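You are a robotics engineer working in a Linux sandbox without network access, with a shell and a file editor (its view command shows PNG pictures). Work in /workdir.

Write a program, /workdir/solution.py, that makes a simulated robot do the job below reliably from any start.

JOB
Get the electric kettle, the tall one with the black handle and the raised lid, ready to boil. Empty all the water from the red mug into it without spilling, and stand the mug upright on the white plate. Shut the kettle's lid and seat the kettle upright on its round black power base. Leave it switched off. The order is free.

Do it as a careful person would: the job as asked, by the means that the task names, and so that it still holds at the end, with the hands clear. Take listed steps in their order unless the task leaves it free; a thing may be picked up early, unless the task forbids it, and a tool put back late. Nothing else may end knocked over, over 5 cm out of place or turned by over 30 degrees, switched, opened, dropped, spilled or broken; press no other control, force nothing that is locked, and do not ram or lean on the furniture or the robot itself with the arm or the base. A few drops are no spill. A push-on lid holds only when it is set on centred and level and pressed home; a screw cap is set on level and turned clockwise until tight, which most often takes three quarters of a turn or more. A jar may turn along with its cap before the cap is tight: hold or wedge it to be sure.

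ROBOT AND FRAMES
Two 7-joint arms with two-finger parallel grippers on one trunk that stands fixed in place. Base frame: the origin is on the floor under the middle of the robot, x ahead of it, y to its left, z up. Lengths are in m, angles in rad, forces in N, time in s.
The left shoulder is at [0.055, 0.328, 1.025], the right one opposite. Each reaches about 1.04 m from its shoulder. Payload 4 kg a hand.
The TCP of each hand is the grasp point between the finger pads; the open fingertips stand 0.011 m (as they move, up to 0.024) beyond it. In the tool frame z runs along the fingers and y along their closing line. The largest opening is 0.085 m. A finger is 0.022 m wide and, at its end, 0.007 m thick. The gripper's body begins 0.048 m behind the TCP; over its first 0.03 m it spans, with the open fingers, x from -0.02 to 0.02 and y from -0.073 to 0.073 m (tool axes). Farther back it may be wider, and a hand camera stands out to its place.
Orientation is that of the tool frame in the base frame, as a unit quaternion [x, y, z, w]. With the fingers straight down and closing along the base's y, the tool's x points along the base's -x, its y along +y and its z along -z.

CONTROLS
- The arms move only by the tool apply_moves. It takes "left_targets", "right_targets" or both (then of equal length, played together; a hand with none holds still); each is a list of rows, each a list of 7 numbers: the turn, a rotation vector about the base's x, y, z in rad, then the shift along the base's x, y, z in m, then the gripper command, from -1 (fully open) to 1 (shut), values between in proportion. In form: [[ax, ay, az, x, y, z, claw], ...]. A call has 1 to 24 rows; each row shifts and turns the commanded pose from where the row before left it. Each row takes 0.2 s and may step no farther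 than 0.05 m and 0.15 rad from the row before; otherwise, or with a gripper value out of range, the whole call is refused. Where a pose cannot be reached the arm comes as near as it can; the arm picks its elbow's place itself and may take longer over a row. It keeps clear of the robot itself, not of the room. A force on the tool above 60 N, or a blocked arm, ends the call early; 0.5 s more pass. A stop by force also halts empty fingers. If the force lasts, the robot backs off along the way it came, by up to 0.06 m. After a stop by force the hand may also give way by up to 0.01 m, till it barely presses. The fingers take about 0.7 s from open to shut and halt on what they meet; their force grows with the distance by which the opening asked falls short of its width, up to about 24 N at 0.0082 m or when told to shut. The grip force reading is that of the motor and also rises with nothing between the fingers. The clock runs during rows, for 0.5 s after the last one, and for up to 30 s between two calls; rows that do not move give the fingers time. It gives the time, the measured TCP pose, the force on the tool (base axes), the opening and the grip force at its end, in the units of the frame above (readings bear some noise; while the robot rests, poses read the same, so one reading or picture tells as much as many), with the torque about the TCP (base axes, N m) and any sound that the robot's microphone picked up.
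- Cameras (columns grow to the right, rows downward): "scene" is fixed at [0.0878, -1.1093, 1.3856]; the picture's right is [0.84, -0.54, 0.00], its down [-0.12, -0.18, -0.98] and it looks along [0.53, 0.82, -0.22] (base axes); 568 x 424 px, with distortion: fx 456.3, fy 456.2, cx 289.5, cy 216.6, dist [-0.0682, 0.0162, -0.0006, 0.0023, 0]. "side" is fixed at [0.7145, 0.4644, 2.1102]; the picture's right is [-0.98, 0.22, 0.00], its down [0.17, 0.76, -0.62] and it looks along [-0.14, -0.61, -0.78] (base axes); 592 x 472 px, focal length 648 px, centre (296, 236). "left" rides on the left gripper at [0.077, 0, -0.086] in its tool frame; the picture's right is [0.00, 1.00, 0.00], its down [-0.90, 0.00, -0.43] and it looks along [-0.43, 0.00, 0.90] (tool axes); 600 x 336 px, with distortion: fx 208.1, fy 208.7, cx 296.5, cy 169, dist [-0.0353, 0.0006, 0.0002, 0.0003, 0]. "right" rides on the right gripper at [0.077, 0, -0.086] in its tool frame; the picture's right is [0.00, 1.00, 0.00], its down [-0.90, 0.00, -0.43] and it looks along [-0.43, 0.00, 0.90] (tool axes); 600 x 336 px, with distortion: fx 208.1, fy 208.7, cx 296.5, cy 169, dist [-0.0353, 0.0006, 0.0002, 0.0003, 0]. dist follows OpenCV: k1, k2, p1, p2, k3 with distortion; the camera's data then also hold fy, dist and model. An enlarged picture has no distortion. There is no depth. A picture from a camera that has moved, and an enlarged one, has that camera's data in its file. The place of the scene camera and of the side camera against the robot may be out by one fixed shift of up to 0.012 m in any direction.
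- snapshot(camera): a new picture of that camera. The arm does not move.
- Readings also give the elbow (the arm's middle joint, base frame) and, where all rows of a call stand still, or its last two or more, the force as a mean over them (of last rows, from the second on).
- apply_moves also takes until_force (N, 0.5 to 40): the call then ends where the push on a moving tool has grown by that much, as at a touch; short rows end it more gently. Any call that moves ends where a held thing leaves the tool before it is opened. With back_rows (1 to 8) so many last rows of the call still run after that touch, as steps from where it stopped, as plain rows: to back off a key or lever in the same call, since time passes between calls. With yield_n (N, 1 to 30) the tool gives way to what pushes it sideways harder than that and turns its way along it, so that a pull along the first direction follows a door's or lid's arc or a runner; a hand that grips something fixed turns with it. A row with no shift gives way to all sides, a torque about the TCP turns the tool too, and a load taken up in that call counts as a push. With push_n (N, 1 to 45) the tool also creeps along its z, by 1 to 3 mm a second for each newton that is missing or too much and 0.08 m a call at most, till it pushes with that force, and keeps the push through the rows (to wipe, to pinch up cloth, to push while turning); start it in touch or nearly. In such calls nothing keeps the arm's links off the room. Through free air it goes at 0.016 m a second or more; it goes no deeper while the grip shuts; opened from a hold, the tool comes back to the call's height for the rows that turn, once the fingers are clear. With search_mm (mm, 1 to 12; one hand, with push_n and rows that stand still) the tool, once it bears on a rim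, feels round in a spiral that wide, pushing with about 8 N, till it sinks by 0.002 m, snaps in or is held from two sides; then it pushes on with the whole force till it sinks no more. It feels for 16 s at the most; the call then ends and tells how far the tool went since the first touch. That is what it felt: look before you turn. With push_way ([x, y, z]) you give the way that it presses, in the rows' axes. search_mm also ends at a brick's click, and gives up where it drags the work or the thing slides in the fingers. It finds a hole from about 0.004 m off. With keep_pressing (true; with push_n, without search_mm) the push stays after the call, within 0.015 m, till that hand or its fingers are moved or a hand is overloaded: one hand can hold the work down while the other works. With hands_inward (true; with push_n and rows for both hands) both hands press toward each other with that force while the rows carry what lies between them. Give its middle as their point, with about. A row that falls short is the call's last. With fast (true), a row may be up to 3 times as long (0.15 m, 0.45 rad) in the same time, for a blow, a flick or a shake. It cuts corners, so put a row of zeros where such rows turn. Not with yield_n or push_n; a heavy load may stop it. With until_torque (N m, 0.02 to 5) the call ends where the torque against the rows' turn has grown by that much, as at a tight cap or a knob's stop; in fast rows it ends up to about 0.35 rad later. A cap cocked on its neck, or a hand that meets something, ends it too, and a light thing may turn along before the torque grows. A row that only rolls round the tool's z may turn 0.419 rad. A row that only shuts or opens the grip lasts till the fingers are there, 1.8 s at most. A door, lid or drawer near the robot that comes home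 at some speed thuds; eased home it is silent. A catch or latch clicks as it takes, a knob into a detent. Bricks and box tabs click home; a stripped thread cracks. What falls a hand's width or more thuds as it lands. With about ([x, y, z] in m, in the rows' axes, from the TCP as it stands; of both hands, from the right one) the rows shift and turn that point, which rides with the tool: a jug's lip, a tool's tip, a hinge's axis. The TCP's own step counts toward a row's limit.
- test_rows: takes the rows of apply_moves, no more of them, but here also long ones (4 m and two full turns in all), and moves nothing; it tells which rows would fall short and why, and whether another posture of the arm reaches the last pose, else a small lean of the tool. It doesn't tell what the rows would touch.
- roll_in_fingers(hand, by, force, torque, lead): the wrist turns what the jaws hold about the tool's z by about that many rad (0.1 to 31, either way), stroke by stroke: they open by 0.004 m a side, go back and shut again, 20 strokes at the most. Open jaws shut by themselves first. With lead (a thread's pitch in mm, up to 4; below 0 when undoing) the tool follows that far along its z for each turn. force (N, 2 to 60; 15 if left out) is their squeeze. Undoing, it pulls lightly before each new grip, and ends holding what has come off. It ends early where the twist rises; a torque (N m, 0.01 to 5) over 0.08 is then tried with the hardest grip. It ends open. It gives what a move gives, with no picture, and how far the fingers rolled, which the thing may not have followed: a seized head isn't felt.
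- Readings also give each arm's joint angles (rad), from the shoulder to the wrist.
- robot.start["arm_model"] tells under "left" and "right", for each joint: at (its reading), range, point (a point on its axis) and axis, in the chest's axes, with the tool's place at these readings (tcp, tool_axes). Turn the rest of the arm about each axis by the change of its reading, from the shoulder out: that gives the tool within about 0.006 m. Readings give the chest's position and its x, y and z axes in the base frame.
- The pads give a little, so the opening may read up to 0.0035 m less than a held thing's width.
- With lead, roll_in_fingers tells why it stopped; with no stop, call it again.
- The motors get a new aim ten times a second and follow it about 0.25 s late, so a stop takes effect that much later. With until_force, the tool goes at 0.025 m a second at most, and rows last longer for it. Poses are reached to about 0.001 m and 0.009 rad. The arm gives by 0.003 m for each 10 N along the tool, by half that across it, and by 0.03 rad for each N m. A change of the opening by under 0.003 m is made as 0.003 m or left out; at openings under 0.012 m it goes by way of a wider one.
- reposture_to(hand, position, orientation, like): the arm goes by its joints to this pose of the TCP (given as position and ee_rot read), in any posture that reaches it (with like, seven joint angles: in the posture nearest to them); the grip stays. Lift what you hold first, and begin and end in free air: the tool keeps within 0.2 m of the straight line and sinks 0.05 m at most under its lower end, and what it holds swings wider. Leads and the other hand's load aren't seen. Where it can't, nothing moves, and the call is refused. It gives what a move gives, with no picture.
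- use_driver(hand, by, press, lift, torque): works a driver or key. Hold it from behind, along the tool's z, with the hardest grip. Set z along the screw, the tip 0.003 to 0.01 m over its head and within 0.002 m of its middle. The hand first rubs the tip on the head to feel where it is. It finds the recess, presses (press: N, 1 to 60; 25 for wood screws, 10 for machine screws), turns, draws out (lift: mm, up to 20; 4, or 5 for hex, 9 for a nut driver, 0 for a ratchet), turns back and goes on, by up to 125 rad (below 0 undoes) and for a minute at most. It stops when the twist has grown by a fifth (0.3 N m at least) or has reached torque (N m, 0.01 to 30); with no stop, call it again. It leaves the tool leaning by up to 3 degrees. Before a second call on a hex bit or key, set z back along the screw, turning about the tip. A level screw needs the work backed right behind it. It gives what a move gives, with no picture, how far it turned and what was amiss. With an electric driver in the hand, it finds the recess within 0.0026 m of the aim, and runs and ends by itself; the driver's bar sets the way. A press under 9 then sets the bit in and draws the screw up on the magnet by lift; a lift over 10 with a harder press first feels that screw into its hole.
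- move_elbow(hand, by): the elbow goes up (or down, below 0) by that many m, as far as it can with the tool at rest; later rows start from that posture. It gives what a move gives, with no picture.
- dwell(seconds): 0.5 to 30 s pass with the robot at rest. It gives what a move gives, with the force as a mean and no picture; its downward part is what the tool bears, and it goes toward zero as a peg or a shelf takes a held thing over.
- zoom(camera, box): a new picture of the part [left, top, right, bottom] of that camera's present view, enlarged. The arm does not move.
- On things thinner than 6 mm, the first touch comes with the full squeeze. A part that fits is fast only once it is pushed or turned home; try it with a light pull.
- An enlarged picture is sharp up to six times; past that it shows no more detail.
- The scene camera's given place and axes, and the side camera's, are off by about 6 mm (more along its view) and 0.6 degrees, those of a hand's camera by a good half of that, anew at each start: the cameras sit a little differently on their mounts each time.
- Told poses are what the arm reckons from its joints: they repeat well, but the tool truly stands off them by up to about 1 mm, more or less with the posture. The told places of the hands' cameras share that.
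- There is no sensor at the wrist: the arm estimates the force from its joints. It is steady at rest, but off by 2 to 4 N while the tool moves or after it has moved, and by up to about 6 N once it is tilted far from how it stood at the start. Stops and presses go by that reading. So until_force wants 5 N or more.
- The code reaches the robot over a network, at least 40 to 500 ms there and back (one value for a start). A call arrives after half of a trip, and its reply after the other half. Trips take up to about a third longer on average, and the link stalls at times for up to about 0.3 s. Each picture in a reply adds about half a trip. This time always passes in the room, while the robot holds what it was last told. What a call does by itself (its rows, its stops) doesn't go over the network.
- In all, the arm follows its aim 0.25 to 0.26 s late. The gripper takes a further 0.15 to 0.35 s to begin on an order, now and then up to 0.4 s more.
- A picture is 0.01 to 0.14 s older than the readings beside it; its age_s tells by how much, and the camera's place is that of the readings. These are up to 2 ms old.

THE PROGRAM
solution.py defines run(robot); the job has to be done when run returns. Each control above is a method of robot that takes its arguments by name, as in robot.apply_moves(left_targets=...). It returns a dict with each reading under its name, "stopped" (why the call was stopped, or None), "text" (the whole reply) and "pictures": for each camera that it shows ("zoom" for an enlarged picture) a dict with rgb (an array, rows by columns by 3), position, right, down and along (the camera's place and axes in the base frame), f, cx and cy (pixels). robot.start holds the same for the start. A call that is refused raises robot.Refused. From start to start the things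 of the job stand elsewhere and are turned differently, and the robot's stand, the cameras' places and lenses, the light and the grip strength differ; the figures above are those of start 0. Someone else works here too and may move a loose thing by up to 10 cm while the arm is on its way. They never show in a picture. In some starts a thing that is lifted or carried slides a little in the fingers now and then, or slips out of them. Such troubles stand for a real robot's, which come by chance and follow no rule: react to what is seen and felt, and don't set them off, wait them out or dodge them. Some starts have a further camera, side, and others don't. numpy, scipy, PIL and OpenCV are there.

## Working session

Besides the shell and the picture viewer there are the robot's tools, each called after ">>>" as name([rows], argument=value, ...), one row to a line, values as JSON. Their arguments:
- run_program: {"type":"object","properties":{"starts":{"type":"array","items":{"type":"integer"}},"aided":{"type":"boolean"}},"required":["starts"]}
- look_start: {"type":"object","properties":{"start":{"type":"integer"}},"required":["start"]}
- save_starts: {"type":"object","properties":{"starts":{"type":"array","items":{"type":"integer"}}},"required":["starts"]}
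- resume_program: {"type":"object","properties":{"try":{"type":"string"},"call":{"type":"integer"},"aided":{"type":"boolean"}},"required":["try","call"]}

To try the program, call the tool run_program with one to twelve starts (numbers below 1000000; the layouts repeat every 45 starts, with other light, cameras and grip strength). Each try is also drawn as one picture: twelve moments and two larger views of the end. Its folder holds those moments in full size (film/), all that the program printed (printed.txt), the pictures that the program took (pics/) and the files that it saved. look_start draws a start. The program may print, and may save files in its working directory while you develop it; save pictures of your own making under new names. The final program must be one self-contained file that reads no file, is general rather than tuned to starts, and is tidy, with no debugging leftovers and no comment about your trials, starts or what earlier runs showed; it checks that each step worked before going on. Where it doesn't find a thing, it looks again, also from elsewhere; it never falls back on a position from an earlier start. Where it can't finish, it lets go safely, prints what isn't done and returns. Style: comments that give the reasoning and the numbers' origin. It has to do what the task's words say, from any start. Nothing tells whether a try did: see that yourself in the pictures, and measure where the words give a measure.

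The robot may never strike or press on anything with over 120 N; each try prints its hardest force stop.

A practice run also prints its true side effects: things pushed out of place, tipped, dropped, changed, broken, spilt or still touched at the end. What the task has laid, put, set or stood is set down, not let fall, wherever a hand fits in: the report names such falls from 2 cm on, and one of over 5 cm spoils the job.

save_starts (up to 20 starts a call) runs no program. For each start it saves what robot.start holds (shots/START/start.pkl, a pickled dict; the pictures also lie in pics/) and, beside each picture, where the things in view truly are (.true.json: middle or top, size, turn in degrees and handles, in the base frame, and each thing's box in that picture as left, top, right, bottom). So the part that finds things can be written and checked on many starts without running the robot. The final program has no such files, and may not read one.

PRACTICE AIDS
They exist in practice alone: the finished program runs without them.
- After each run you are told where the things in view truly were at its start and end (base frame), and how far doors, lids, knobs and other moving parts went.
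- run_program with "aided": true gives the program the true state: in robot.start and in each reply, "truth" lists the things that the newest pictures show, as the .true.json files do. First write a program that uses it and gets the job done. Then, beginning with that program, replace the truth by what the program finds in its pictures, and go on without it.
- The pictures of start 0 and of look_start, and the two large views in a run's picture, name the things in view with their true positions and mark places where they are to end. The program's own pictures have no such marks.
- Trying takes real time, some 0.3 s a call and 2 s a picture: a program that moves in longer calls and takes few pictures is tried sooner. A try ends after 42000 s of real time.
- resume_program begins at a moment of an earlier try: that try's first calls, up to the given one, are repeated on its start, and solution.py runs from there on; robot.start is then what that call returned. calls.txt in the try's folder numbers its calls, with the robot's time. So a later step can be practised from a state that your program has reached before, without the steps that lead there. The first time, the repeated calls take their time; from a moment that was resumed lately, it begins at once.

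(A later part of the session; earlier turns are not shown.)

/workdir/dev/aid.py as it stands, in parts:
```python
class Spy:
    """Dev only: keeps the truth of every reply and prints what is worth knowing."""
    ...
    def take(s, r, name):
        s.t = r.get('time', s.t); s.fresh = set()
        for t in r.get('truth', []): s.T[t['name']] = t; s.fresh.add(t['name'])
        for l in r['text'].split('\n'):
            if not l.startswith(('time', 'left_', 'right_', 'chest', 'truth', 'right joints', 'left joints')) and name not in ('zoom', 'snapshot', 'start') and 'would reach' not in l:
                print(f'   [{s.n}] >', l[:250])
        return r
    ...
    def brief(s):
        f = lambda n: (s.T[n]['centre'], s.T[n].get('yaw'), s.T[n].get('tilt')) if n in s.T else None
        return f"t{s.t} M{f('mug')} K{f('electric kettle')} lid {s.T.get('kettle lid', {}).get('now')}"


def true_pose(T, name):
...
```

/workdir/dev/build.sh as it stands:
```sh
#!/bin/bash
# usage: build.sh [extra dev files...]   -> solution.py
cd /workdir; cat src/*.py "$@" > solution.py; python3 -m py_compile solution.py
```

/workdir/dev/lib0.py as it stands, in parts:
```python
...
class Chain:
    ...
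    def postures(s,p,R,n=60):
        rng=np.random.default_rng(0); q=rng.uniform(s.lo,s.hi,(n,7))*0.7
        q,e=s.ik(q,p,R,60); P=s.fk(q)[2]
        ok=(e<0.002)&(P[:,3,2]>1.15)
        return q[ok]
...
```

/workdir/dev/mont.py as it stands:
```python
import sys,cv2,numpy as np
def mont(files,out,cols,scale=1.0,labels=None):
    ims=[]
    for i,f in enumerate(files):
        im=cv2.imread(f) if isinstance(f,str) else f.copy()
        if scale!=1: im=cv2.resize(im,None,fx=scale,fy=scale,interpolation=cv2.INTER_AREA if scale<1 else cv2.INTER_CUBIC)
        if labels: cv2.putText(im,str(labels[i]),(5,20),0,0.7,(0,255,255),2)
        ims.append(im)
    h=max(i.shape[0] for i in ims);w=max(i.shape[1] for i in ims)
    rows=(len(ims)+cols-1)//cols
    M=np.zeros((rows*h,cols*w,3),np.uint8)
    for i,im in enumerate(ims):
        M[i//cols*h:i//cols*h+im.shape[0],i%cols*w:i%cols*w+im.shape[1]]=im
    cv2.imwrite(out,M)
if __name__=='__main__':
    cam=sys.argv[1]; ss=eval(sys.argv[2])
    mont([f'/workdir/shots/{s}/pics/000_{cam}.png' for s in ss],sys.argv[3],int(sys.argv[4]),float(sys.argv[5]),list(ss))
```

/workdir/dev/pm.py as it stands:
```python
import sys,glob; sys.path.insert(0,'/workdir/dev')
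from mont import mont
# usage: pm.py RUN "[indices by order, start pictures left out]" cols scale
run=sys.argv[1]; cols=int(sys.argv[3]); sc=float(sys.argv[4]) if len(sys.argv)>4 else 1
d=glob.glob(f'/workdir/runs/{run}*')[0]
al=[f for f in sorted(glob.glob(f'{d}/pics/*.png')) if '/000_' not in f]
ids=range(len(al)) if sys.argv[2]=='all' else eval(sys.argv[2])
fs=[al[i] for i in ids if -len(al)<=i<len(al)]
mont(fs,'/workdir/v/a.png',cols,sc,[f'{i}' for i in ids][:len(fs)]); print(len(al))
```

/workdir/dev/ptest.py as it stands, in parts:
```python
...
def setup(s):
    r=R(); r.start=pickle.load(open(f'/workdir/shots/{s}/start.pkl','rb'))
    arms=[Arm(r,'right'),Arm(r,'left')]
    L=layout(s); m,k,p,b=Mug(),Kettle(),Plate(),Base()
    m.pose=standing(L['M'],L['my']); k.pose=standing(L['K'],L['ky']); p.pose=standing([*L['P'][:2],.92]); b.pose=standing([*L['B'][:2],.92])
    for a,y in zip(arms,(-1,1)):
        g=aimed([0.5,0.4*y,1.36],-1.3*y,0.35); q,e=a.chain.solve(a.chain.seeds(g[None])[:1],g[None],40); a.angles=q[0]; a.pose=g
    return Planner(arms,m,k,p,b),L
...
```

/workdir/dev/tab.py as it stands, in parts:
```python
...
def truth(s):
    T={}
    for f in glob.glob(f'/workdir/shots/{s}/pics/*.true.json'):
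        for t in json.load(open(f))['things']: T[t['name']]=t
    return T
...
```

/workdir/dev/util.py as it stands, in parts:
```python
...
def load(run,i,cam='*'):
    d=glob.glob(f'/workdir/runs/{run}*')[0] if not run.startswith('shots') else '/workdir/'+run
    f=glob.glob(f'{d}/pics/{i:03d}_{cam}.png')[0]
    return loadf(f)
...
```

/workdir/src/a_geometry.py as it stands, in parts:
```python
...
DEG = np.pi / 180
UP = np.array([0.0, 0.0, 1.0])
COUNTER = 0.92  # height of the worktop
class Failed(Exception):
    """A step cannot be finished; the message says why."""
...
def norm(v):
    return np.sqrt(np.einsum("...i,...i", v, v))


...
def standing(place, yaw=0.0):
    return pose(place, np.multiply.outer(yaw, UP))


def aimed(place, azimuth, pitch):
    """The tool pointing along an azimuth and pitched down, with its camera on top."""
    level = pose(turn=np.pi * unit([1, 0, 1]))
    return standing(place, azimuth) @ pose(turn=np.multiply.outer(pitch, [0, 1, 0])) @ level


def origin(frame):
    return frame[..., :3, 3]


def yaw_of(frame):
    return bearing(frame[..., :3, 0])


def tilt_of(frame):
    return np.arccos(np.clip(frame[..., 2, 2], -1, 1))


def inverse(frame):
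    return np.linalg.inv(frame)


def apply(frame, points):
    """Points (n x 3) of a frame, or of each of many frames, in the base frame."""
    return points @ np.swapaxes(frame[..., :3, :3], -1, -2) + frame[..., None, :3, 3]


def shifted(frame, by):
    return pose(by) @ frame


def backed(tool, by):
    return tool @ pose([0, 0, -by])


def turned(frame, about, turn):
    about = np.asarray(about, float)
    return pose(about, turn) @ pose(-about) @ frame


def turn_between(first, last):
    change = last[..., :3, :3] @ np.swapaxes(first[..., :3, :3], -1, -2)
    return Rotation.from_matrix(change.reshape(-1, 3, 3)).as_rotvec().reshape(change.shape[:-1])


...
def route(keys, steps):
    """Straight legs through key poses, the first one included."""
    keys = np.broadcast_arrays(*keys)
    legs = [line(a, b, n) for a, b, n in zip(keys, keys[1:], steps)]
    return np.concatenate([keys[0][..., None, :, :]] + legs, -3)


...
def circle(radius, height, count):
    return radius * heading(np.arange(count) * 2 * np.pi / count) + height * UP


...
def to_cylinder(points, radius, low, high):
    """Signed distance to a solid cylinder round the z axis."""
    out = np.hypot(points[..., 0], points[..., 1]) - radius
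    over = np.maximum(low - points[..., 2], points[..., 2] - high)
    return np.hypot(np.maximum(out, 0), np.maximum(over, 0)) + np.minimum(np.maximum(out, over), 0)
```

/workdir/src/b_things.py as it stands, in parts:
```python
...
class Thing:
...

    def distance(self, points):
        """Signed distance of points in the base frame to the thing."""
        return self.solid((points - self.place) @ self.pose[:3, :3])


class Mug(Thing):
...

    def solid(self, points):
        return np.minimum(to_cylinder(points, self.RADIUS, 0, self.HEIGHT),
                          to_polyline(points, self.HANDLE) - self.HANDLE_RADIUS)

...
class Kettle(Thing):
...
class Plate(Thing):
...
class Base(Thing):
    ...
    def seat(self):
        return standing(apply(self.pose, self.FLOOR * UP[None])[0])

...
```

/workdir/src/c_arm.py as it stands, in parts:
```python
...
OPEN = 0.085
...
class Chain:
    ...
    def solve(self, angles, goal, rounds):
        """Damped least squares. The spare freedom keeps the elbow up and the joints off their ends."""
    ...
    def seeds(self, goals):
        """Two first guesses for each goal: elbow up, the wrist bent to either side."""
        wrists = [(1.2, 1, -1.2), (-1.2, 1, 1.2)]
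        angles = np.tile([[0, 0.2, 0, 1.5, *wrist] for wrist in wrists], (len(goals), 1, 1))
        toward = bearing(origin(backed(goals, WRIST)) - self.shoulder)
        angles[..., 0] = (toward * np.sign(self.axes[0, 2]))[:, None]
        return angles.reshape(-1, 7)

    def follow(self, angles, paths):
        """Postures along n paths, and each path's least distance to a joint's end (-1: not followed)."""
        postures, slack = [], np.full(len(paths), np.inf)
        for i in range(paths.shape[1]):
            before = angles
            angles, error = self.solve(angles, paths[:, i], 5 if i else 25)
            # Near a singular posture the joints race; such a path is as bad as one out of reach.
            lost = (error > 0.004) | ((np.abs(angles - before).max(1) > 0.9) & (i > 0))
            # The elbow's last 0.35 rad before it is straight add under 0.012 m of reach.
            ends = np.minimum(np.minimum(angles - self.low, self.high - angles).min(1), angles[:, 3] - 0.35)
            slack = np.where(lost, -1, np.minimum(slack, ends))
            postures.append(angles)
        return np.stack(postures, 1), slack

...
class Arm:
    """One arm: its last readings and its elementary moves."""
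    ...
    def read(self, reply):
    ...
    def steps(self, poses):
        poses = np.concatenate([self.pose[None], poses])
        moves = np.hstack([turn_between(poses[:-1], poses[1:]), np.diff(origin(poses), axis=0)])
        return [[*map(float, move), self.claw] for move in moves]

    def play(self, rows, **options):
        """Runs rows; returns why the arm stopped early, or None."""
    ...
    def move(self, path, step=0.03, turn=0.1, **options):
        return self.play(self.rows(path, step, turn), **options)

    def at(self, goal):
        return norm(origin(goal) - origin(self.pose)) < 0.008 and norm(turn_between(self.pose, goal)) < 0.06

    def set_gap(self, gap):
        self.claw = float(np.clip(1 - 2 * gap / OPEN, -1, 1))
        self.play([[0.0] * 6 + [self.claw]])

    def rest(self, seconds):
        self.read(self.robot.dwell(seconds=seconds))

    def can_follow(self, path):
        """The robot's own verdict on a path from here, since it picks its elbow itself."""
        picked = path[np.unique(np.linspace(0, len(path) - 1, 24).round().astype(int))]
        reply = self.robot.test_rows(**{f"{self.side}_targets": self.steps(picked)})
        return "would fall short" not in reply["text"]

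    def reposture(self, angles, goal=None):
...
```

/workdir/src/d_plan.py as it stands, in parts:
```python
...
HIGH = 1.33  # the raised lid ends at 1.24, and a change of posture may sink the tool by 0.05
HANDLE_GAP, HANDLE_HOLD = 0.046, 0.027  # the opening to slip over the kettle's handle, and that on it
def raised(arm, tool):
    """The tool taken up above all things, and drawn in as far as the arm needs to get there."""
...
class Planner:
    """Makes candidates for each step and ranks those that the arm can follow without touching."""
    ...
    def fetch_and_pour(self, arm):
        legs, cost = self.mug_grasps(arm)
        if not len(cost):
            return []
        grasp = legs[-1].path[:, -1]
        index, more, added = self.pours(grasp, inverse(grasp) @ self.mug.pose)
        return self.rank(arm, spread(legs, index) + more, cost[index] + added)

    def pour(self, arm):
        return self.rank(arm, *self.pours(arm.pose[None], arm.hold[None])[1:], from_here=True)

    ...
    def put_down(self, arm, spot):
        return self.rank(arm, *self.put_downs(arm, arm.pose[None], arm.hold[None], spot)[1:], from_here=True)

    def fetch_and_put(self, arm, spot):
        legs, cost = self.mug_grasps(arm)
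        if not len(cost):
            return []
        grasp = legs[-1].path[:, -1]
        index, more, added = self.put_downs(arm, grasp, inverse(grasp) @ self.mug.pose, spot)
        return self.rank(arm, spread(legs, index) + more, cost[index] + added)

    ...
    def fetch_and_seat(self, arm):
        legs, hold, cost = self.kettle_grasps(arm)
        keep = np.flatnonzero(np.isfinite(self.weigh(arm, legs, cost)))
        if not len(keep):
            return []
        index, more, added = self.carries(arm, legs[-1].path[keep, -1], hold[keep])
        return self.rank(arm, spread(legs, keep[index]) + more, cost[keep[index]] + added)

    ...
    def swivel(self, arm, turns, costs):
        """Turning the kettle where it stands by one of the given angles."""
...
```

```bash
cd /workdir && cat > src/e_camera.py <<'E'


# ---------------------------------------------------------------- the cameras

class View:
    """One picture, with the tool's pose and the camera's told place on the tool."""

    def __init__(self, camera, picture):
        self.camera, self.tool = camera, camera.arm.pose
        told = pose(picture["position"])
        told[:3, :3] = Rotation.from_matrix(np.transpose([picture[a] for a in ("right", "down", "along")])).as_matrix()
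        self.mount = inverse(self.tool) @ told
        self.focal = np.array([picture["f"], picture.get("fy", picture["f"])])
        self.centre = np.array([picture["cx"], picture["cy"]])
        self.distortion = picture.get("dist", np.zeros(5))
        self.rgb = np.asarray(picture["rgb"])
        self.size = np.array(self.rgb.shape[1::-1])

    @property
    def pose(self):
        return self.tool @ self.mount @ pose(self.camera.error[:3], self.camera.error[3:])

    def project(self, points, camera_pose=None):
        """Pixels of points in the base frame; points behind the camera land far outside."""
        frame = self.pose if camera_pose is None else camera_pose
        local = (points - origin(frame)) @ frame[:3, :3]
        x, y = np.moveaxis(np.clip(local[..., :2] / np.maximum(local[..., 2:], 1e-6), -2.5, 2.5), -1, 0)
        k1, k2, p1, p2, k3 = self.distortion
        r2 = x * x + y * y
        gain = 1 + r2 * (k1 + r2 * (k2 + r2 * k3))
        bent = [x * gain + 2 * p1 * x * y + p2 * (r2 + 2 * x * x), y * gain + p1 * (r2 + 2 * y * y) + 2 * p2 * x * y]
        return self.centre + self.focal * np.stack(bent, -1)

    def contains(self, pixels, margin=2):
        return ((pixels > margin) & (pixels < self.size - 1 - margin)).all(-1)


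class Camera:
    """A hand's camera. Its true mount differs from the told one by error (shift, then turn)."""

    def __init__(self, arm):
        self.arm, self.error = arm, np.zeros(6)
        self.lens = View(self, arm.robot.start["pictures"][arm.side])

    def wide(self):
        return View(self, self.arm.robot.snapshot(camera=self.arm.side)["pictures"][self.arm.side])

    def close_up(self, points):
        """An enlarged picture of the points, or None if most of them are out of view."""
        pixels = self.lens.project(points, self.arm.pose @ self.lens.mount)
        if self.lens.contains(pixels).mean() < 0.3:
            return None
        low, high = np.maximum(pixels.min(0), 0), np.minimum(pixels.max(0), self.lens.size)
        if ((high - low) / self.lens.size).max() > 0.85:
            return self.wide()
        half = np.maximum((high - low) / 2, self.lens.size / 12)  # more than six times adds no detail
        middle = np.clip((low + high) / 2, half, self.lens.size - half)
        box = [int(v) for v in np.r_[middle - half, middle + half]]
        return View(self, self.arm.robot.zoom(camera=self.arm.side, box=box)["pictures"]["zoom"])
E
cat > src/h_job.py <<'E'


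# ---------------------------------------------------------------- the job

class Retry(Exception):
    """Something was not as expected; the step begins anew after a fresh look."""


# Places high over the front of the worktop from which a hand sees it all: TCP, azimuth, pitch.
LOOKOUTS = {"right": [([0.45, -0.33, 1.35], 0, 50), ([0.52, -0.02, 1.38], -45, 35), ([0.45, -0.60, 1.36], 45, 30)],
            "left": [([0.42, -0.05, 1.38], -20, 40), ([0.68, 0.28, 1.36], -100, 25), ([0.50, 0.38, 1.36], -70, 20)]}


def change(before, after):
    """How far the things's foot moved and by how much it turned."""
    return norm(origin(after) - origin(before)), norm(turn_between(before, after))


class Job:
    def __init__(self, robot):
        self.arms = self.right, self.left = Arm(robot, "right"), Arm(robot, "left")
        self.things = self.mug, self.kettle, self.plate, self.base = Mug(), Kettle(), Plate(), Base()
        self.planner = Planner(self.arms, *self.things)
        self.eyes = Eyes(self.arms, *self.things)
        self.emptied = self.latched = False

    # Getting about

    def travel(self, arm, goal, angles=None):
        """From one high pose to another, by the joints if the robot finds a way, else straight."""
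        if angles is None:
            angles = arm.chain.postures(goal)[0]
        if arm.reposture(angles, goal):
            return True
        for way in ([goal], [raised(arm, aimed(arm.chain.shoulder + [0.4, 0, 0], 0, 50 * DEG)), goal]):
            path = route([arm.pose, *way], [8] * len(way))[1:]
            if arm.can_follow(path) and not arm.move(path):
                arm.reposture(angles, goal)
                return arm.at(goal)
        return False

    def post(self, arm, number=-1):
        place, azimuth, pitch = LOOKOUTS[arm.side][number]
        goal = aimed(place, azimuth * DEG, pitch * DEG)
        return arm.at(goal) or self.travel(arm, goal)

    def begin(self, plans, gap):
        """Takes the arm down the first leg of the best plan that the robot itself can follow."""
        for _, plan in plans[:8]:
            arm = plan.arm
            self.post(self.left if arm is self.right else self.right)
            if self.travel(arm, plan.paths[0][0], plan.angles) and arm.can_follow(np.concatenate(plan.paths)):
                arm.set_gap(gap)
                self.go(arm, plan.paths[0])
                return plan
        raise Retry("no way found for the arm")

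    def confirm(self, plans):
        """The best plan from the arm's present posture that the robot itself can follow."""
        for _, plan in plans[:12]:
            if plan.arm.can_follow(np.concatenate(plan.paths)):
                return plan
        return None

    def go(self, arm, path, **options):
        stopped = arm.move(path, **options)
        if stopped or not arm.at(np.reshape(path, (-1, 4, 4))[-1]):
            raise Retry(stopped or "the arm fell short")

    def withdraw(self, arm):
        """Backs an empty hand out along its fingers and takes it up."""
        if origin(arm.pose)[2] < HIGH - 0.02:
            ready = backed(arm.pose, 0.1)
            arm.move([ready, raised(arm, ready)], step=0.02)

    # Taking and setting down

    def take(self, plans, thing, gap, width):
        """Goes in for a grasp in stages, following small shifts of the thing, and shuts the fingers."""
        planned = thing.pose
        plan = self.begin(plans, gap)
        arm, grasp = plan.arm, plan.paths[1][-1]
        for short in (0.05, 0.0, None):
            self.eyes.look(thing)
            moved, swung = change(planned, thing.pose)
            if moved > 0.015 or swung > 12 * DEG:
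                raise Retry(f"the {thing.name} has moved")
            if short is not None:
                self.go(arm, backed(thing.grip_moved(planned) @ grasp, short), step=0.012)
        arm.set_gap(0)
        if abs(arm.gap - width) > 0.006:
            arm.set_gap(gap)
            raise Retry(f"the fingers missed the {thing.name}")
        arm.load, arm.hold = thing, inverse(arm.pose) @ thing.pose
        return plan

    def carry(self, arm, path, **options):
        stopped = arm.move(path, **{"step": 0.015, "turn": 0.06, **options})
        print("carry", arm.gap, stopped, arm.robot.brief())
        if stopped:
            raise Retry(stopped)

    def lower(self, arm, force):
        arm.move(shifted(arm.pose, -0.035 * UP), step=0.003, until_force=force)

    def release(self, arm, gap):
        arm.load = None
        arm.set_gap(gap)

    # The steps

    def empty_mug(self):
        arm = self.right
        self.eyes.look(self.mug, self.kettle)
        plans = self.planner.fetch_and_pour(arm)
        if not plans:
            return self.rearrange(lambda: self.planner.fetch_and_pour(arm))
        self.take(plans, self.mug, OPEN, 2 * Mug.RADIUS)
        self.carry(arm, shifted(arm.pose, 0.015 * UP), step=0.005)
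        self.eyes.look(self.mug, self.kettle)
        plan = self.confirm(self.planner.pour(arm))
        self.carry(arm, np.concatenate(plan.paths[:2]))
        self.eyes.look(self.mug, self.kettle)
        self.carry(arm, plan.paths[2][:4], turn=0.04)
        self.eyes.look(self.mug)
        self.carry(arm, plan.paths[2][4:], turn=0.04)
        arm.rest(2)
        self.eyes.look(self.mug)
        self.emptied = True
        self.carry(arm, np.concatenate([plan.paths[2][::-1], plan.paths[1][:-4:-1]]), turn=0.1)

    def place_mug(self):
        arm = self.right
        if not arm.load:
            self.eyes.look(self.mug, self.plate)
            self.take(self.planner.fetch_and_put(arm, self.plate.place + Plate.FLOOR * UP), self.mug, OPEN, 2 * Mug.RADIUS)
        for _ in range(3):
            self.eyes.look(self.mug, self.plate)
            spot = self.plate.place + Plate.FLOOR * UP
            plan = self.confirm(self.planner.put_down(arm, spot))
            self.carry(arm, np.concatenate([plan.paths[0], plan.paths[1][:-1], [shifted(plan.paths[1][-1], 0.025 * UP)]]))
            self.eyes.look(self.mug, self.plate)
            if norm((self.mug.place - self.plate.place)[:2]) < 0.01:
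                break
        self.lower(arm, 6)
        self.release(arm, OPEN)
        self.withdraw(arm)
        self.eyes.look(self.mug, self.plate)

    def shut_lid(self):
        kettle = self.kettle
        self.eyes.look(kettle)
        if kettle.lid > 20 * DEG:
            before = kettle.pose
            plan = self.begin(self.best(self.planner.nudge), 0)
            self.eyes.look(kettle)
            if change(before, kettle.pose)[0] > 0.008:
                raise Retry("the kettle has moved")
            self.go(plan.arm, plan.paths[1], step=0.008)
            self.go(plan.arm, plan.paths[2])
            self.eyes.look(kettle)
            if kettle.lid > 20 * DEG:
                raise Retry("the lid stayed up")
        before = kettle.pose
        plan = self.begin(self.best(self.planner.press), 0)
        arm = plan.arm
        self.eyes.look(kettle)
        if change(before, kettle.pose)[0] > 0.005:
            raise Retry("the kettle has moved")
        arm.move(shifted(plan.paths[1][-1], -0.012 * UP), step=0.004, until_force=6)
        print("touch", origin(arm.pose) - origin(plan.paths[1][-1]), arm.force, arm.robot.brief())
        for _ in range(14):
            self.latched = "click" in arm.text
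            if self.latched or arm.force[2] > 50:
                break
            arm.play(arm.steps(shifted(arm.pose, -0.003 * UP)[None]))
            print("press", origin(arm.pose) - origin(plan.paths[1][-1]), arm.force, arm.robot.brief())
        arm.move(plan.paths[2])
        if not self.latched:
            raise Retry("the lid did not click")

    def best(self, planning):
        return planning(self.right) or planning(self.left)

    def rearrange(self, planning):
        """Turns the kettle on the spot to where the given planning succeeds."""
        kettle, turns, costs = self.kettle, [], []
        before = kettle.pose
        for turn in np.arange(-150, 151, 25) * DEG:
            kettle.pose = before @ standing([0, 0, 0], turn)
            plans = planning() if turn else None
            if plans:
                turns.append(turn)
                costs.append(plans[0][0] + 0.5 * abs(turn))
        kettle.pose = before
        plans = sorted((pair for arm in self.arms for pair in self.planner.swivel(arm, np.array(turns), np.array(costs))),
                       key=lambda pair: pair[0])
        plan = self.take(plans, kettle, HANDLE_GAP, HANDLE_HOLD)
        arm = plan.arm
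        self.carry(arm, arm.pose @ inverse(plan.paths[1][-1]) @ plan.paths[2])
        self.release(arm, HANDLE_GAP)
        self.withdraw(arm)
        self.post(arm)
        raise Retry("the kettle had to be turned first")

    def seat_kettle(self):
        kettle, base, arm = self.kettle, self.base, self.right
        self.eyes.look(kettle, base, self.mug)
        plans = self.planner.fetch_and_seat(arm)
        if not plans or plans[0][0] > 2.5:
            return self.rearrange(lambda: self.planner.fetch_and_seat(arm))
        self.take(plans, kettle, HANDLE_GAP, HANDLE_HOLD)
        self.carry(arm, shifted(arm.pose, 0.03 * UP), step=0.005)
        for _ in range(2):
            self.eyes.look(kettle)
            self.carry(arm, standing(kettle.place * [1, 1, 0] + (COUNTER + 0.025) * UP, yaw_of(kettle.pose)) @ inverse(arm.hold))
        self.eyes.look(kettle, base)
        plan = self.confirm(self.planner.seat(arm))
        self.carry(arm, np.concatenate(plan.paths[:2]))
        for height in (0.02, 0.012):
            self.eyes.look(kettle, base)
            self.carry(arm, shifted(base.seat() @ standing([0, 0, 0], yaw_of(kettle.pose)), height * UP) @ inverse(arm.hold))
        self.eyes.look(kettle)
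        self.lower(arm, 10)
        print("down", arm.force, arm.robot.brief(), base.place)
        self.release(arm, HANDLE_GAP)
        self.withdraw(arm)
        self.eyes.look(kettle)
        print("seated", (kettle.place - base.place).round(4), arm.robot.brief())

    def survey(self):
        for arm in self.arms:
            arm.move(raised(arm, arm.pose))
        self.post(self.left)
        for arm in self.arms:
            for number in range(len(LOOKOUTS[arm.side])):
                self.post(arm, number)
                self.eyes.survey(arm)

    def work(self):
        for step in (self.survey, self.empty_mug, self.place_mug, self.shut_lid, self.seat_kettle):
            for _ in range(4):
                try:
                    print("--", step.__name__)
                    step()
                    break
                except Retry as reason:
                    print("RETRY", reason, self.right.robot.brief())
                    for arm in self.arms:
                        if arm.load:
                            arm.rest(2)
                            print("held", arm.gap, arm.robot.brief())
                            self.eyes.look(arm.load)
                            if arm.gap > 0.015:
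                                return
                            self.release(arm, 0.05)
                        self.withdraw(arm)
            else:
                return
        self.post(self.right)
E
cat > dev/aid_eyes.py <<'E'


import pickle
class Eyes:
    """Dev only: takes the pictures, but believes the truth."""
    def __init__(s, arms, *things):
        s.arms, s.things, s.robot = arms, things, arms[0].robot
        s.cameras = [Camera(a) for a in arms]; s.log = []
        s.sync(things)
    def sync(s, things):
        for t in things:
            arm = next((a for a in s.arms if a.load is t), None)
            new = true_pose(s.robot.T, t.name)
            if arm and t.name == 'mug':
                m = s.robot.T['mug']; c = apply(t.pose, np.array([[0.019, 0, 0.0475]]))[0]; d = np.array(m['centre']) - c
                if norm(d) > 0.003 or abs(m['tilt'] - tilt_of(t.pose) / DEG) > 2.5: print('MUG SLID', d.round(4), m['tilt'], tilt_of(t.pose) / DEG)
                new = shifted(t.pose, d)
            elif t.pose is not None and not arm and norm(origin(new) - t.place) > 0.006: print('MOVED', t.name, (origin(new) - t.place).round(3))
            t.pose = new
            if arm: arm.hold = inverse(arm.pose) @ new
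            if t.name == 'kettle': t.lid = s.robot.T['kettle lid']['now'] * DEG
    def note(s, view, what):
        if view: s.log.append(dict(side=view.camera.arm.side, what=what, tool=view.tool, T={k: v for k, v in s.robot.T.items() if 'kettle' in k or k in ('mug', 'side plate')},
                                   guess={t.name: t.pose for t in s.things}, arms={a.side: (a.pose, a.angles, a.gap, a.load and a.load.name) for a in s.arms}, n=s.robot.n))
    def frame(s, t):
        return apply(t.pose, np.vstack([circle(t.RADIUS + (0.075 if t.name == 'kettle' else 0.05 if t.name == 'mug' else 0.02), z, 12) for z in (-0.01, t.HEIGHT + (0.1 if t.name == 'kettle' and t.lid > 0.5 else 0.02))]))
    def survey(s, arm):
        c = s.cameras[s.arms.index(arm)]
        s.note(c.wide(), 'survey'); s.sync(s.things)
        for t in s.things: s.note(c.close_up(s.frame(t)), 'survey ' + t.name)
    def look(s, *things):
        for t in things:
            for c in s.cameras: s.note(c.close_up(s.frame(t)), t.name)
        s.sync(things)

def run(robot):
    job = Job(Spy(robot))
    try: job.work()
    finally:
        pickle.dump(job.eyes.log, open('log.pkl', 'wb'))
        import sys
        print('\n' * 0, end='')
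E
python3 - <<'E'
p='/workdir/src/c_arm.py'; s=open(p).read()
s=s.replace('''    def follow(self, angles, paths):''','''    def postures(self, goal):
        """The postures for one pose, the least twisted first."""
        angles, error = self.solve(self.seeds(goal[None]), goal, 40)
        return angles[np.argsort(norm(angles) + 1000 * error)]

    def follow(self, angles, paths):''')
open(p,'w').write(s)
p='/workdir/src/b_things.py'; s=open(p).read()
s=s.replace('''    def distance(self, points):
        """Signed''','''    def grip_moved(self, before):
        """The motion that a grasp has to follow, when the thing has moved from a pose."""
        return self.pose @ inverse(before)

    def distance(self, points):
        """Signed''')
s=s.replace('''    def solid(self, points):
        return np.minimum(to_cylinder(points, self.RADIUS, 0, self.HEIGHT),''','''    def grip_moved(self, before):
        return pose(self.place - origin(before))  # it is round, so its turn does not matter

    def solid(self, points):
        return np.minimum(to_cylinder(points, self.RADIUS, 0, self.HEIGHT),''')
open(p,'w').write(s)
p='/workdir/dev/aid.py'; s=open(p).read()
s=s.replace("'would reach' not in l","'would reach' not in l and 'every row' not in l and 'as much as was asked' not in l")
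open(p,'w').write(s)
E
dev/build.sh dev/aid.py dev/aid_eyes.py; df -h /workdir | tail -1
```

```text
/dev/vda        252G  1.9G   80G   3% /
```

>>> run_program(starts=[0], aided=true)

```text
start 0: the program ran to its end; ended at 100 s after 81 calls; force stops 0; side effects: mug broken; spilled 184 ml or g; mug was dropped, not set down; something was spilt; picture: runs/015_start0/film.png
truly, at the start (base frame, m): mug middle [0.496, -0.259, 0.967], turned 126.0 degrees; electric kettle middle [0.629, -0.089, 1.031], turned -170.0 degrees; side plate middle [0.567, -0.514, 0.93], turned 83.0 degrees; kettle lid middle [0.61, -0.093, 1.195], turned to 81.9 degrees (shut 0.0, open 82.0); kettle base middle [0.828, -0.568, 0.931], turned -83.0 degrees; hob screw middle [0.59, 0.34, 0.928], turned -90.0 degrees; hob screw middle [0.586, 0.25, 0.923], turned -87.0 degrees; hob screw middle [0.612, 0.282, 0.923], turned 47.0 degrees; blanking cap middle [0.62, 0.47, 0.944], turned -90.0 degrees; gas union middle [0.62, 0.47, 0.935], turned -90.0 degrees; kettle switch middle [0.563, -0.101, 0.942], turned to -0.0 degrees (shut 0.0, open 14.0); insulating tape middle [0.6, 0.12, 0.929], turned -90.0 degrees; tool drawer middle [0.515, 0.319, 0.774], slid to 0.0 (shut 0.0, open 0.42); hob screw middle [0.704, 0.32, 0.932], turned -90.0 degrees; cross-head screwdriver middle [0.55, 0.68, 0.934], turned 86.0 degrees; screw dish middle [0.72, 0.32, 0.933], turned -90.0 degrees
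truly, at the end (base frame, m): mug middle [8.018, -46.418, -59.977], turned 125.0 degrees; electric kettle middle [0.629, -0.089, 1.031], turned -170.0 degrees; side plate middle [0.567, -0.514, 0.93], turned 83.0 degrees; kettle lid middle [0.61, -0.093, 1.195], turned to 81.9 degrees (shut 0.0, open 82.0); kettle base middle [0.828, -0.568, 0.931], turned -83.0 degrees; blanking cap middle [0.62, 0.47, 0.944], turned -90.0 degrees
truly, parts that move: kettle lid turns from 0 (shut) to 82 (open) degrees: 81.9 at the start, 81.9 to 81.9 on the way, 81.9 at the end; kettle switch turns from 0 (shut) to 14 (open) degrees: -0 at the start, -0 to -0 on the way, -0 at the end; tool drawer slides from 0 (shut) to 420 (open) mm: 0 at the start, 0 to 0 on the way, 0 at the end; microwave door turns from 0 (shut) to 95 (open) degrees: 0 at the start, 0 to 0 on the way, 0 at the end
-- survey
   [1] > right hand out of reach, approached as far as the arm can: row 7 (row 7: joint 6, 7 at its end (1 is at the shoulder); short by 0.015 m and 0.0 rad)
   [2] > left hand out of reach, approached as far as the arm can: row 7 (row 7: joint 6 at its end (1 is at the shoulder); short by 0.015 m and 0.0 rad)
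   [11] > right hand would fall short: row 7, 8 (row 7: joint 6 at its end (1 is at the shoulder); short by 0.005 m and 0.017 rad; no clear posture reaches the last pose from here; it does with the tool turned by [0.209, -0.209, 0.436] rad about the base axes)
   [12] > right hand would fall short: row 15, 16 (row 15: joint 6 at its end (1 is at the shoulder); short by 0.004 m and 0.017 rad; no clear posture reaches the last pose from here; it does with the tool turned by [0.209, -0.209, 0.436] rad about the base ax
   [31] > left hand would fall short: row 7, 8 (row 7: joint 4 at its end (1 is at the shoulder); short by 0.038 m and 0.122 rad; no clear posture reaches the last pose from here)
   [32] > left hand would fall short: row 15, 16 (row 15: joint 4, 6 at its end (1 is at the shoulder); short by 0.029 m and 0.209 rad; no clear posture reaches the last pose from here)
-- empty_mug
carry 0.0784 None t84.5 M([0.497, -0.258, 0.982], 125.0, 0) K([0.629, -0.089, 1.031], -170.0, 0) lid 81.9
   [67] > stopped in row 8 (right hand): the held thing left the tool; the commanded pose is now the measured one
carry 0.068 stopped in row 8 (right hand): the held thing left the tool; the commanded pose is now the measured one t88.1 M([0.276, -0.3, 0.19], 113.0, 32) K([0.629, -0.089, 1.031], -170.0, 0) lid 81.9
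RETRY stopped in row 8 (right hand): the held thing left the tool; the commanded pose is now the measured one t88.1 M([0.276, -0.3, 0.19], 113.0, 32) K([0.629, -0.089, 1.031], -170.0, 0) lid 81.9
   [68] > heard: crash
held 0.0 t90.8 M([8.018, -46.418, -59.977], 125.0, 42) K([0.629, -0.089, 1.031], -170.0, 0) lid 81.9
MUG SLID [  7.5207 -46.1597 -61.0552] 42 0.21673210195790754
-- empty_mug
RETRY no way found for the arm t97.3 M([8.018, -46.418, -59.977], 125.0, 42) K([0.629, -0.089, 1.031], -170.0, 0) lid 81.9
-- empty_mug
RETRY no way found for the arm t97.3 M([8.018, -46.418, -59.977], 125.0, 42) K([0.629, -0.089, 1.031], -170.0, 0) lid 81.9
-- empty_mug
RETRY no way found for the arm t97.3 M([8.018, -46.418, -59.977], 125.0, 42) K([0.629, -0.089, 1.031], -170.0, 0) lid 81.9
```

```bash
cd /workdir && sed -n 52,72p runs/015_start0/calls.txt | cut -c1-200; ls runs/015_start0 runs/015_start0/film; python3 dev/pm.py 015_start0 "range(33,45)" 4 0.6
```

```text
52 77.2 s apply_moves
53 77.4 s zoom
54 77.8 s zoom
55 80.0 s apply_moves
56 80.2 s snapshot
57 80.5 s zoom
58 82.6 s apply_moves
59 84.5 s apply_moves
60 84.7 s snapshot
61 85.0 s zoom
62 85.3 s zoom
63 85.7 s zoom
64 86.1 s test_rows
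65 88.1 s apply_moves
66 90.8 s dwell
67 91.0 s snapshot
68 91.4 s zoom
69 93.0 s apply_moves
70 97.3 s apply_moves
71 97.5 s zoom
72 97.8 s zoom
runs/015_start0:
calls.txt
film
film.png
log.pkl
pics
printed.txt
solution.py

runs/015_start0/film:
00_0s.png
01_6s.png
02_19s.png
03_37s.png
04_46s.png
05_57s.png
06_70s.png
07_75s.png
08_80s.png
09_91s.png
10_97s.png
11_100s.png
55
```

View /workdir/v/a.png

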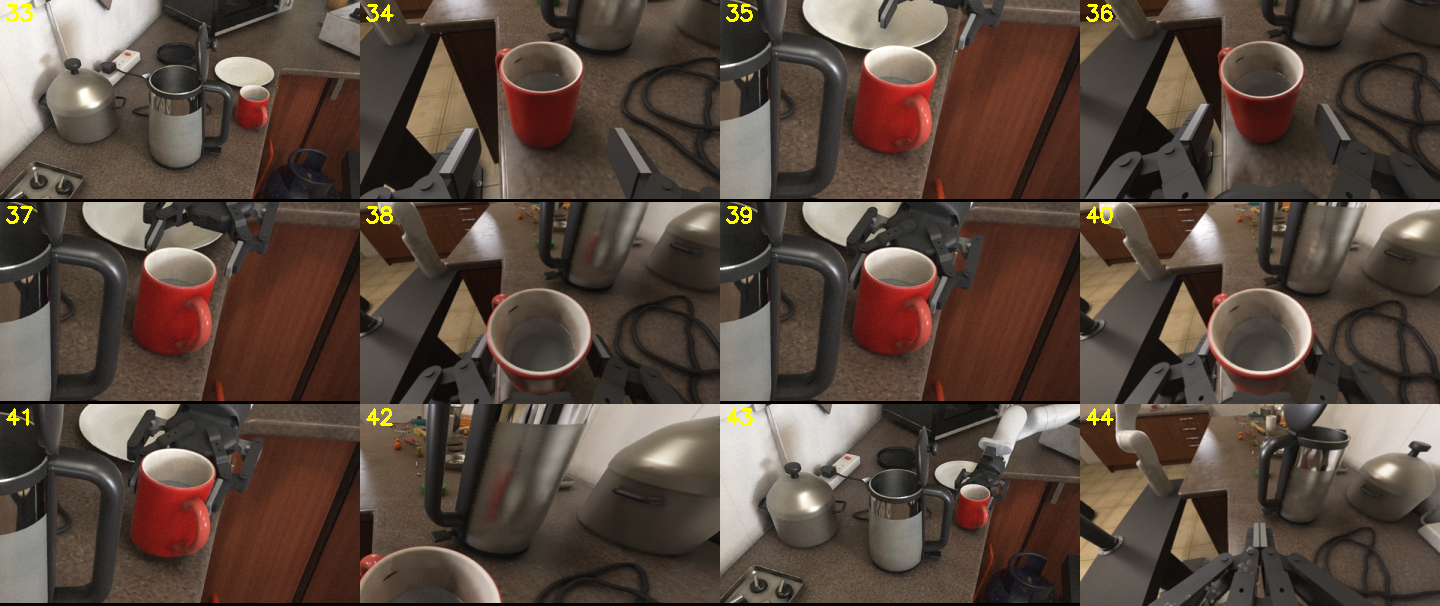

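```bash
cd /workdir && cat > dev/e7.py <<'E'
def run(robot):
    robot = Spy(robot); r = Arm(robot, 'right'); r.claw = 1.0
    for i in range(14):
        s = r.play([[0, 0, 0, 0, 0, 0.015, 1.0]])
        print(origin(r.pose).round(3), r.gap, r.force, s and s[:40], robot.brief()[:60])
        if s: break
    r.rest(1); print(robot.brief())
E
dev/build.sh dev/aid.py dev/e7.py
```

```text
(no output)
```

>>> resume_program(try="015_start0", call=59, aided=true)

```text
start 0: the program ran to its end; ended at 89 s after 4 calls; force stops 0; side effects: mug broken; spilled 184 ml or g; mug was dropped, not set down; something was spilt; picture: runs/016_start0/film.png
truly, at the start (base frame, m): mug middle [0.496, -0.259, 0.967], turned 126.0 degrees; electric kettle middle [0.629, -0.089, 1.031], turned -170.0 degrees; side plate middle [0.567, -0.514, 0.93], turned 83.0 degrees; kettle lid middle [0.61, -0.093, 1.195], turned to 81.9 degrees (shut 0.0, open 82.0); kettle base middle [0.828, -0.568, 0.931], turned -83.0 degrees; hob screw middle [0.59, 0.34, 0.928], turned -90.0 degrees; hob screw middle [0.586, 0.25, 0.923], turned -87.0 degrees; hob screw middle [0.612, 0.282, 0.923], turned 47.0 degrees; blanking cap middle [0.62, 0.47, 0.944], turned -90.0 degrees; gas union middle [0.62, 0.47, 0.935], turned -90.0 degrees; kettle switch middle [0.563, -0.101, 0.942], turned to -0.0 degrees (shut 0.0, open 14.0); insulating tape middle [0.6, 0.12, 0.929], turned -90.0 degrees; tool drawer middle [0.515, 0.319, 0.774], slid to 0.0 (shut 0.0, open 0.42); hob screw middle [0.704, 0.32, 0.932], turned -90.0 degrees; cross-head screwdriver middle [0.55, 0.68, 0.934], turned 86.0 degrees; screw dish middle [0.72, 0.32, 0.933], turned -90.0 degrees
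truly, at the end (base frame, m): mug middle [8.04, -46.497, -59.984], turned -169.0 degrees; electric kettle middle [0.629, -0.089, 1.031], turned -170.0 degrees; side plate middle [0.567, -0.514, 0.93], turned 83.0 degrees; kettle lid middle [0.61, -0.093, 1.195], turned to 81.9 degrees (shut 0.0, open 82.0); kettle base middle [0.828, -0.568, 0.931], turned -83.0 degrees; kettle switch middle [0.563, -0.101, 0.942], turned to -0.0 degrees (shut 0.0, open 14.0); kettle cord middle [0.742, -0.335, 0.927]; insulating tape middle [0.6, 0.12, 0.929], turned -90.0 degrees; blanking cap middle [0.62, 0.47, 0.944], turned -90.0 degrees; hob screw middle [0.59, 0.34, 0.928], turned -90.0 degrees
truly, parts that move: kettle lid turns from 0 (shut) to 82 (open) degrees: 81.9 at the start, 81.9 to 81.9 on the way, 81.9 at the end; kettle switch turns from 0 (shut) to 14 (open) degrees: -0 at the start, -0 to -0 on the way, -0 at the end; tool drawer slides from 0 (shut) to 420 (open) mm: 0 at the start, 0 to 0 on the way, 0 at the end; microwave door turns from 0 (shut) to 95 (open) degrees: 0 at the start, 0 to 0 on the way, 0 at the end
[ 0.507 -0.276  1.015] 0.078 [ 0.6 -2.3 -3.7] None t85.0 M([0.497, -0.258, 0.997], 126.0, 0) K([0.629, -0.089, 
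[ 0.506 -0.276  1.03 ] 0.078 [ 0.1 -1.8 -3.8] None t86.0 M([0.497, -0.259, 1.013], 126.0, 0) K([0.629, -0.089, 
   [3] > stopped in row 1 (right hand): the held thing left the tool; the commanded pose is now the measured one
[ 0.507 -0.276  1.045] 0.0677 [ 2.3 -0.5  1.3] stopped in row 1 (right hand): the held  t87.4 M([0.412, -0.346, 0.901], 10.0, 100) K([0.629, -0.089,
   [4] > heard: crash
t89.1 M([8.04, -46.497, -59.984], -169.0, 68) K([0.629, -0.089, 1.031], -170.0, 0) lid 81.9
```

```bash
cd /workdir && cat > dev/e7.py <<'E'
def run(robot):
    robot = Spy(robot); r = Arm(robot, 'right'); r.claw = 1.0
    r.play([[0, 0, 0, 0, 0, 0.012, 1.0]] * 2)
    for i in range(25):
        rep = robot.apply_moves(right_targets=[[0, 0, 0, 0, 0, 0.002, 1.0]]); r.read(rep); s = rep['stopped']
        print(origin(r.pose).round(4), r.gap, rep['right_grasp_force'], r.force, s and s[:40], robot.brief()[:48])
        if s or r.gap < 0.07: break
    robot.zoom(camera='left', box=[250, 60, 500, 260]); print(robot.brief())
    r.rest(1); print(robot.brief())
E
dev/build.sh dev/aid.py dev/e7.py
```

```text
(no output)
```

>>> resume_program(try="015_start0", call=59, aided=true)

```text
start 0: the program ran to its end; ended at 97 s after 13 calls; force stops 0; side effects: spilled 18 ml or g; something was spilt; picture: runs/017_start0/film.png
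truly, at the start (base frame, m): mug middle [0.496, -0.259, 0.967], turned 126.0 degrees; electric kettle middle [0.629, -0.089, 1.031], turned -170.0 degrees; side plate middle [0.567, -0.514, 0.93], turned 83.0 degrees; kettle lid middle [0.61, -0.093, 1.195], turned to 81.9 degrees (shut 0.0, open 82.0); kettle base middle [0.828, -0.568, 0.931], turned -83.0 degrees; hob screw middle [0.59, 0.34, 0.928], turned -90.0 degrees; hob screw middle [0.586, 0.25, 0.923], turned -87.0 degrees; hob screw middle [0.612, 0.282, 0.923], turned 47.0 degrees; blanking cap middle [0.62, 0.47, 0.944], turned -90.0 degrees; gas union middle [0.62, 0.47, 0.935], turned -90.0 degrees; kettle switch middle [0.563, -0.101, 0.942], turned to -0.0 degrees (shut 0.0, open 14.0); insulating tape middle [0.6, 0.12, 0.929], turned -90.0 degrees; tool drawer middle [0.515, 0.319, 0.774], slid to 0.0 (shut 0.0, open 0.42); hob screw middle [0.704, 0.32, 0.932], turned -90.0 degrees; cross-head screwdriver middle [0.55, 0.68, 0.934], turned 86.0 degrees; screw dish middle [0.72, 0.32, 0.933], turned -90.0 degrees
truly, at the end (base frame, m): mug middle [0.511, -0.258, 0.967], turned 117.0 degrees; electric kettle middle [0.629, -0.089, 1.031], turned -170.0 degrees; side plate middle [0.567, -0.514, 0.93], turned 83.0 degrees; kettle lid middle [0.61, -0.093, 1.195], turned to 81.9 degrees (shut 0.0, open 82.0); kettle base middle [0.828, -0.568, 0.931], turned -83.0 degrees; kettle switch middle [0.563, -0.101, 0.942], turned to -0.0 degrees (shut 0.0, open 14.0); kettle cord middle [0.742, -0.335, 0.927]; insulating tape middle [0.6, 0.12, 0.929], turned -90.0 degrees; blanking cap middle [0.62, 0.47, 0.944], turned -90.0 degrees
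truly, parts that move: kettle lid turns from 0 (shut) to 82 (open) degrees: 81.9 at the start, 81.9 to 81.9 on the way, 81.9 at the end; kettle switch turns from 0 (shut) to 14 (open) degrees: -0 at the start, -0 to -0 on the way, -0 at the end; tool drawer slides from 0 (shut) to 420 (open) mm: 0 at the start, 0 to 0 on the way, 0 at the end
[ 0.5071 -0.2759  1.0264] 0.078 23.6 [ 0.4 -1.7 -3.1] None t86.0 M([0.498, -0.258, 1.008], 126.0, 0) K([0.6
[ 0.5067 -0.2765  1.0285] 0.078 24.2 [ 0.7 -1.2 -3.9] None t86.9 M([0.497, -0.259, 1.011], 126.0, 0) K([0.6
[ 0.5069 -0.2762  1.0298] 0.078 24.1 [ 0.8 -1.6 -4. ] None t87.8 M([0.497, -0.259, 1.012], 126.0, 0) K([0.6
[ 0.5068 -0.276   1.0323] 0.078 24.1 [ 0.9  0.  -3.8] None t88.7 M([0.497, -0.259, 1.015], 126.0, 0) K([0.6
[ 0.507  -0.2758  1.0337] 0.078 23.5 [ 0.3 -0.9 -4. ] None t89.6 M([0.497, -0.258, 1.016], 126.0, 0) K([0.6
[ 0.5071 -0.2756  1.0358] 0.078 23.8 [ 1.9 -2.  -4.6] None t90.5 M([0.497, -0.258, 1.018], 126.0, 0) K([0.6
[ 0.5066 -0.2762  1.0382] 0.078 23.7 [ 1.  -1.3 -3.5] None t91.4 M([0.497, -0.259, 1.02], 126.0, 0) K([0.62
[ 0.5068 -0.2761  1.04  ] 0.078 23.4 [ 1.4 -1.4 -4.7] None t92.3 M([0.497, -0.259, 1.022], 126.0, 0) K([0.6
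[ 0.5067 -0.2759  1.0416] 0.078 24.3 [ 1.5 -1.1 -4.7] None t93.3 M([0.497, -0.258, 1.024], 126.0, 0) K([0.6
   [11] > stopped in row 1 (right hand): the held thing left the tool; the commanded pose is now the measured one
[ 0.5069 -0.276   1.0443] 0.0677 0.0 [ 1.  -0.8  1.4] stopped in row 1 (right hand): the held  t94.6 M([0.479, -0.257, 0.973], 120.0, 21) K([0.
t94.6 M([0.48, -0.263, 0.974], 119.0, 21) K([0.629, -0.089, 1.031], -170.0, 0) lid 81.9
t96.6 M([0.511, -0.258, 0.967], 117.0, 0) K([0.629, -0.089, 1.031], -170.0, 0) lid 81.9
```

```bash
cd /workdir
python3 - <<'E'
import sys; sys.path.insert(0,'/workdir/dev')
from ptest import *
P,L=setup(0); r,l=P.arms
for a,c in ((r,[([0.45, -0.33, 1.35], 0, 50),([.5,-.15,1.38],-35,35),([.5,-.1,1.38],-30,30),([0.45, -0.60, 1.36], 45, 30),([0.45, -0.58, 1.36], 30, 30)]),(l,[([0.42, -0.05, 1.38], -20, 40),([.45,-.05,1.38],-25,35),([0.62, 0.3, 1.36], -80, 20),([0.62, 0.2, 1.36], -75, 20),([0.50, 0.38, 1.36], -70, 20),([0.52, 0.36, 1.36], -62, 20)])):
    for p,az,pi in c:
        g=aimed(p,az*DEG,pi*DEG); q=a.chain.postures(g)[0]; e=a.chain.solve(q[None],g,1)[1]
        print(a.side,p,az,pi,q.round(2),e.round(3))
E
```

```text
right [0.45, -0.33, 1.35] 0 50 [-0.16 -0.2  -0.1   1.27 -0.06  1.37  0.05] [0.]
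right [0.5, -0.15, 1.38] -35 35 [ 1.27  0.28  0.54  0.9   0.8   1.7  -1.14] [0.]
right [0.5, -0.1, 1.38] -30 30 [ 1.34  0.31  0.49  0.93  0.89  1.65 -1.2 ] [0.]
right [0.45, -0.6, 1.36] 45 30 [-1.45  0.65 -0.97  0.6  -0.54  1.89  1.18] [0.]
right [0.45, -0.58, 1.36] 30 30 [-1.55  0.32 -0.59  1.01 -0.88  1.7   1.31] [0.]
left [0.42, -0.05, 1.38] -20 40 [ 0.74  0.14 -0.51  1.    0.7   1.4  -0.77] [0.]
left [0.45, -0.05, 1.38] -25 35 [ 0.6   0.08 -0.49  1.14  0.6   1.15 -0.66] [0.]
left [0.62, 0.3, 1.36] -80 20 [-0.59  0.79 -0.68  0.38 -0.79  1.86  1.17] [0.]
left [0.62, 0.2, 1.36] -75 20 [-0.48  0.53 -0.39  0.83 -1.01  1.58  1.32] [0.]
left [0.5, 0.38, 1.36] -70 20 [-1.23  0.53 -0.96  1.   -0.81  1.73  1.38] [0.]
left [0.52, 0.36, 1.36] -62 20 [-1.15  0.36 -0.68  1.14 -1.    1.66  1.45] [0.]
```

```bash
cd /workdir && python3 - <<'E'
p='/workdir/src/h_job.py'; s=open(p).read()
a=s.index('LOOKOUTS = '); b=s.index('def change')
s=s[:a]+'''LOOKOUTS = {"right": [([0.45, -0.33, 1.35], 0, 50), ([0.50, -0.10, 1.38], -30, 30), ([0.45, -0.58, 1.36], 30, 30)],
            "left": [([0.45, -0.05, 1.38], -25, 35), ([0.62, 0.20, 1.36], -75, 20), ([0.52, 0.36, 1.36], -62, 20)]}


'''+s[b:]
s=s.replace("            arm.move(raised(arm, arm.pose))\n","            arm.move(raised(arm, turned(arm.pose, origin(arm.pose), [0, -25 * DEG, 0])))\n")
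open(p,'w').write(s)
p='/workdir/dev/aid_eyes.py'; s=open(p).read()
a=s.index('def run(robot)')
s=s[:a]+'''def run(robot):
    import sys, traceback
    real = sys.stdout; sys.stdout = open('out.txt', 'w')
    job = Job(Spy(robot))
    try: job.work()
    except Exception: traceback.print_exc(file=sys.stdout)
    finally:
        pickle.dump(job.eyes.log, open('log.pkl', 'wb'))
        sys.stdout.close(); sys.stdout = real
'''
s=s.replace("            new = true_pose(s.robot.T, t.name)\n","            new = true_pose(s.robot.T, t.name)\n            if t.name == 'mug' and not arm and (s.robot.T['mug']['tilt'] > 30 or new[2, 3] < 0.85): raise Failed('mug down')\n")
open(p,'w').write(s)
E
dev/build.sh dev/aid.py dev/aid_eyes.py
```

```text
(no output)
```

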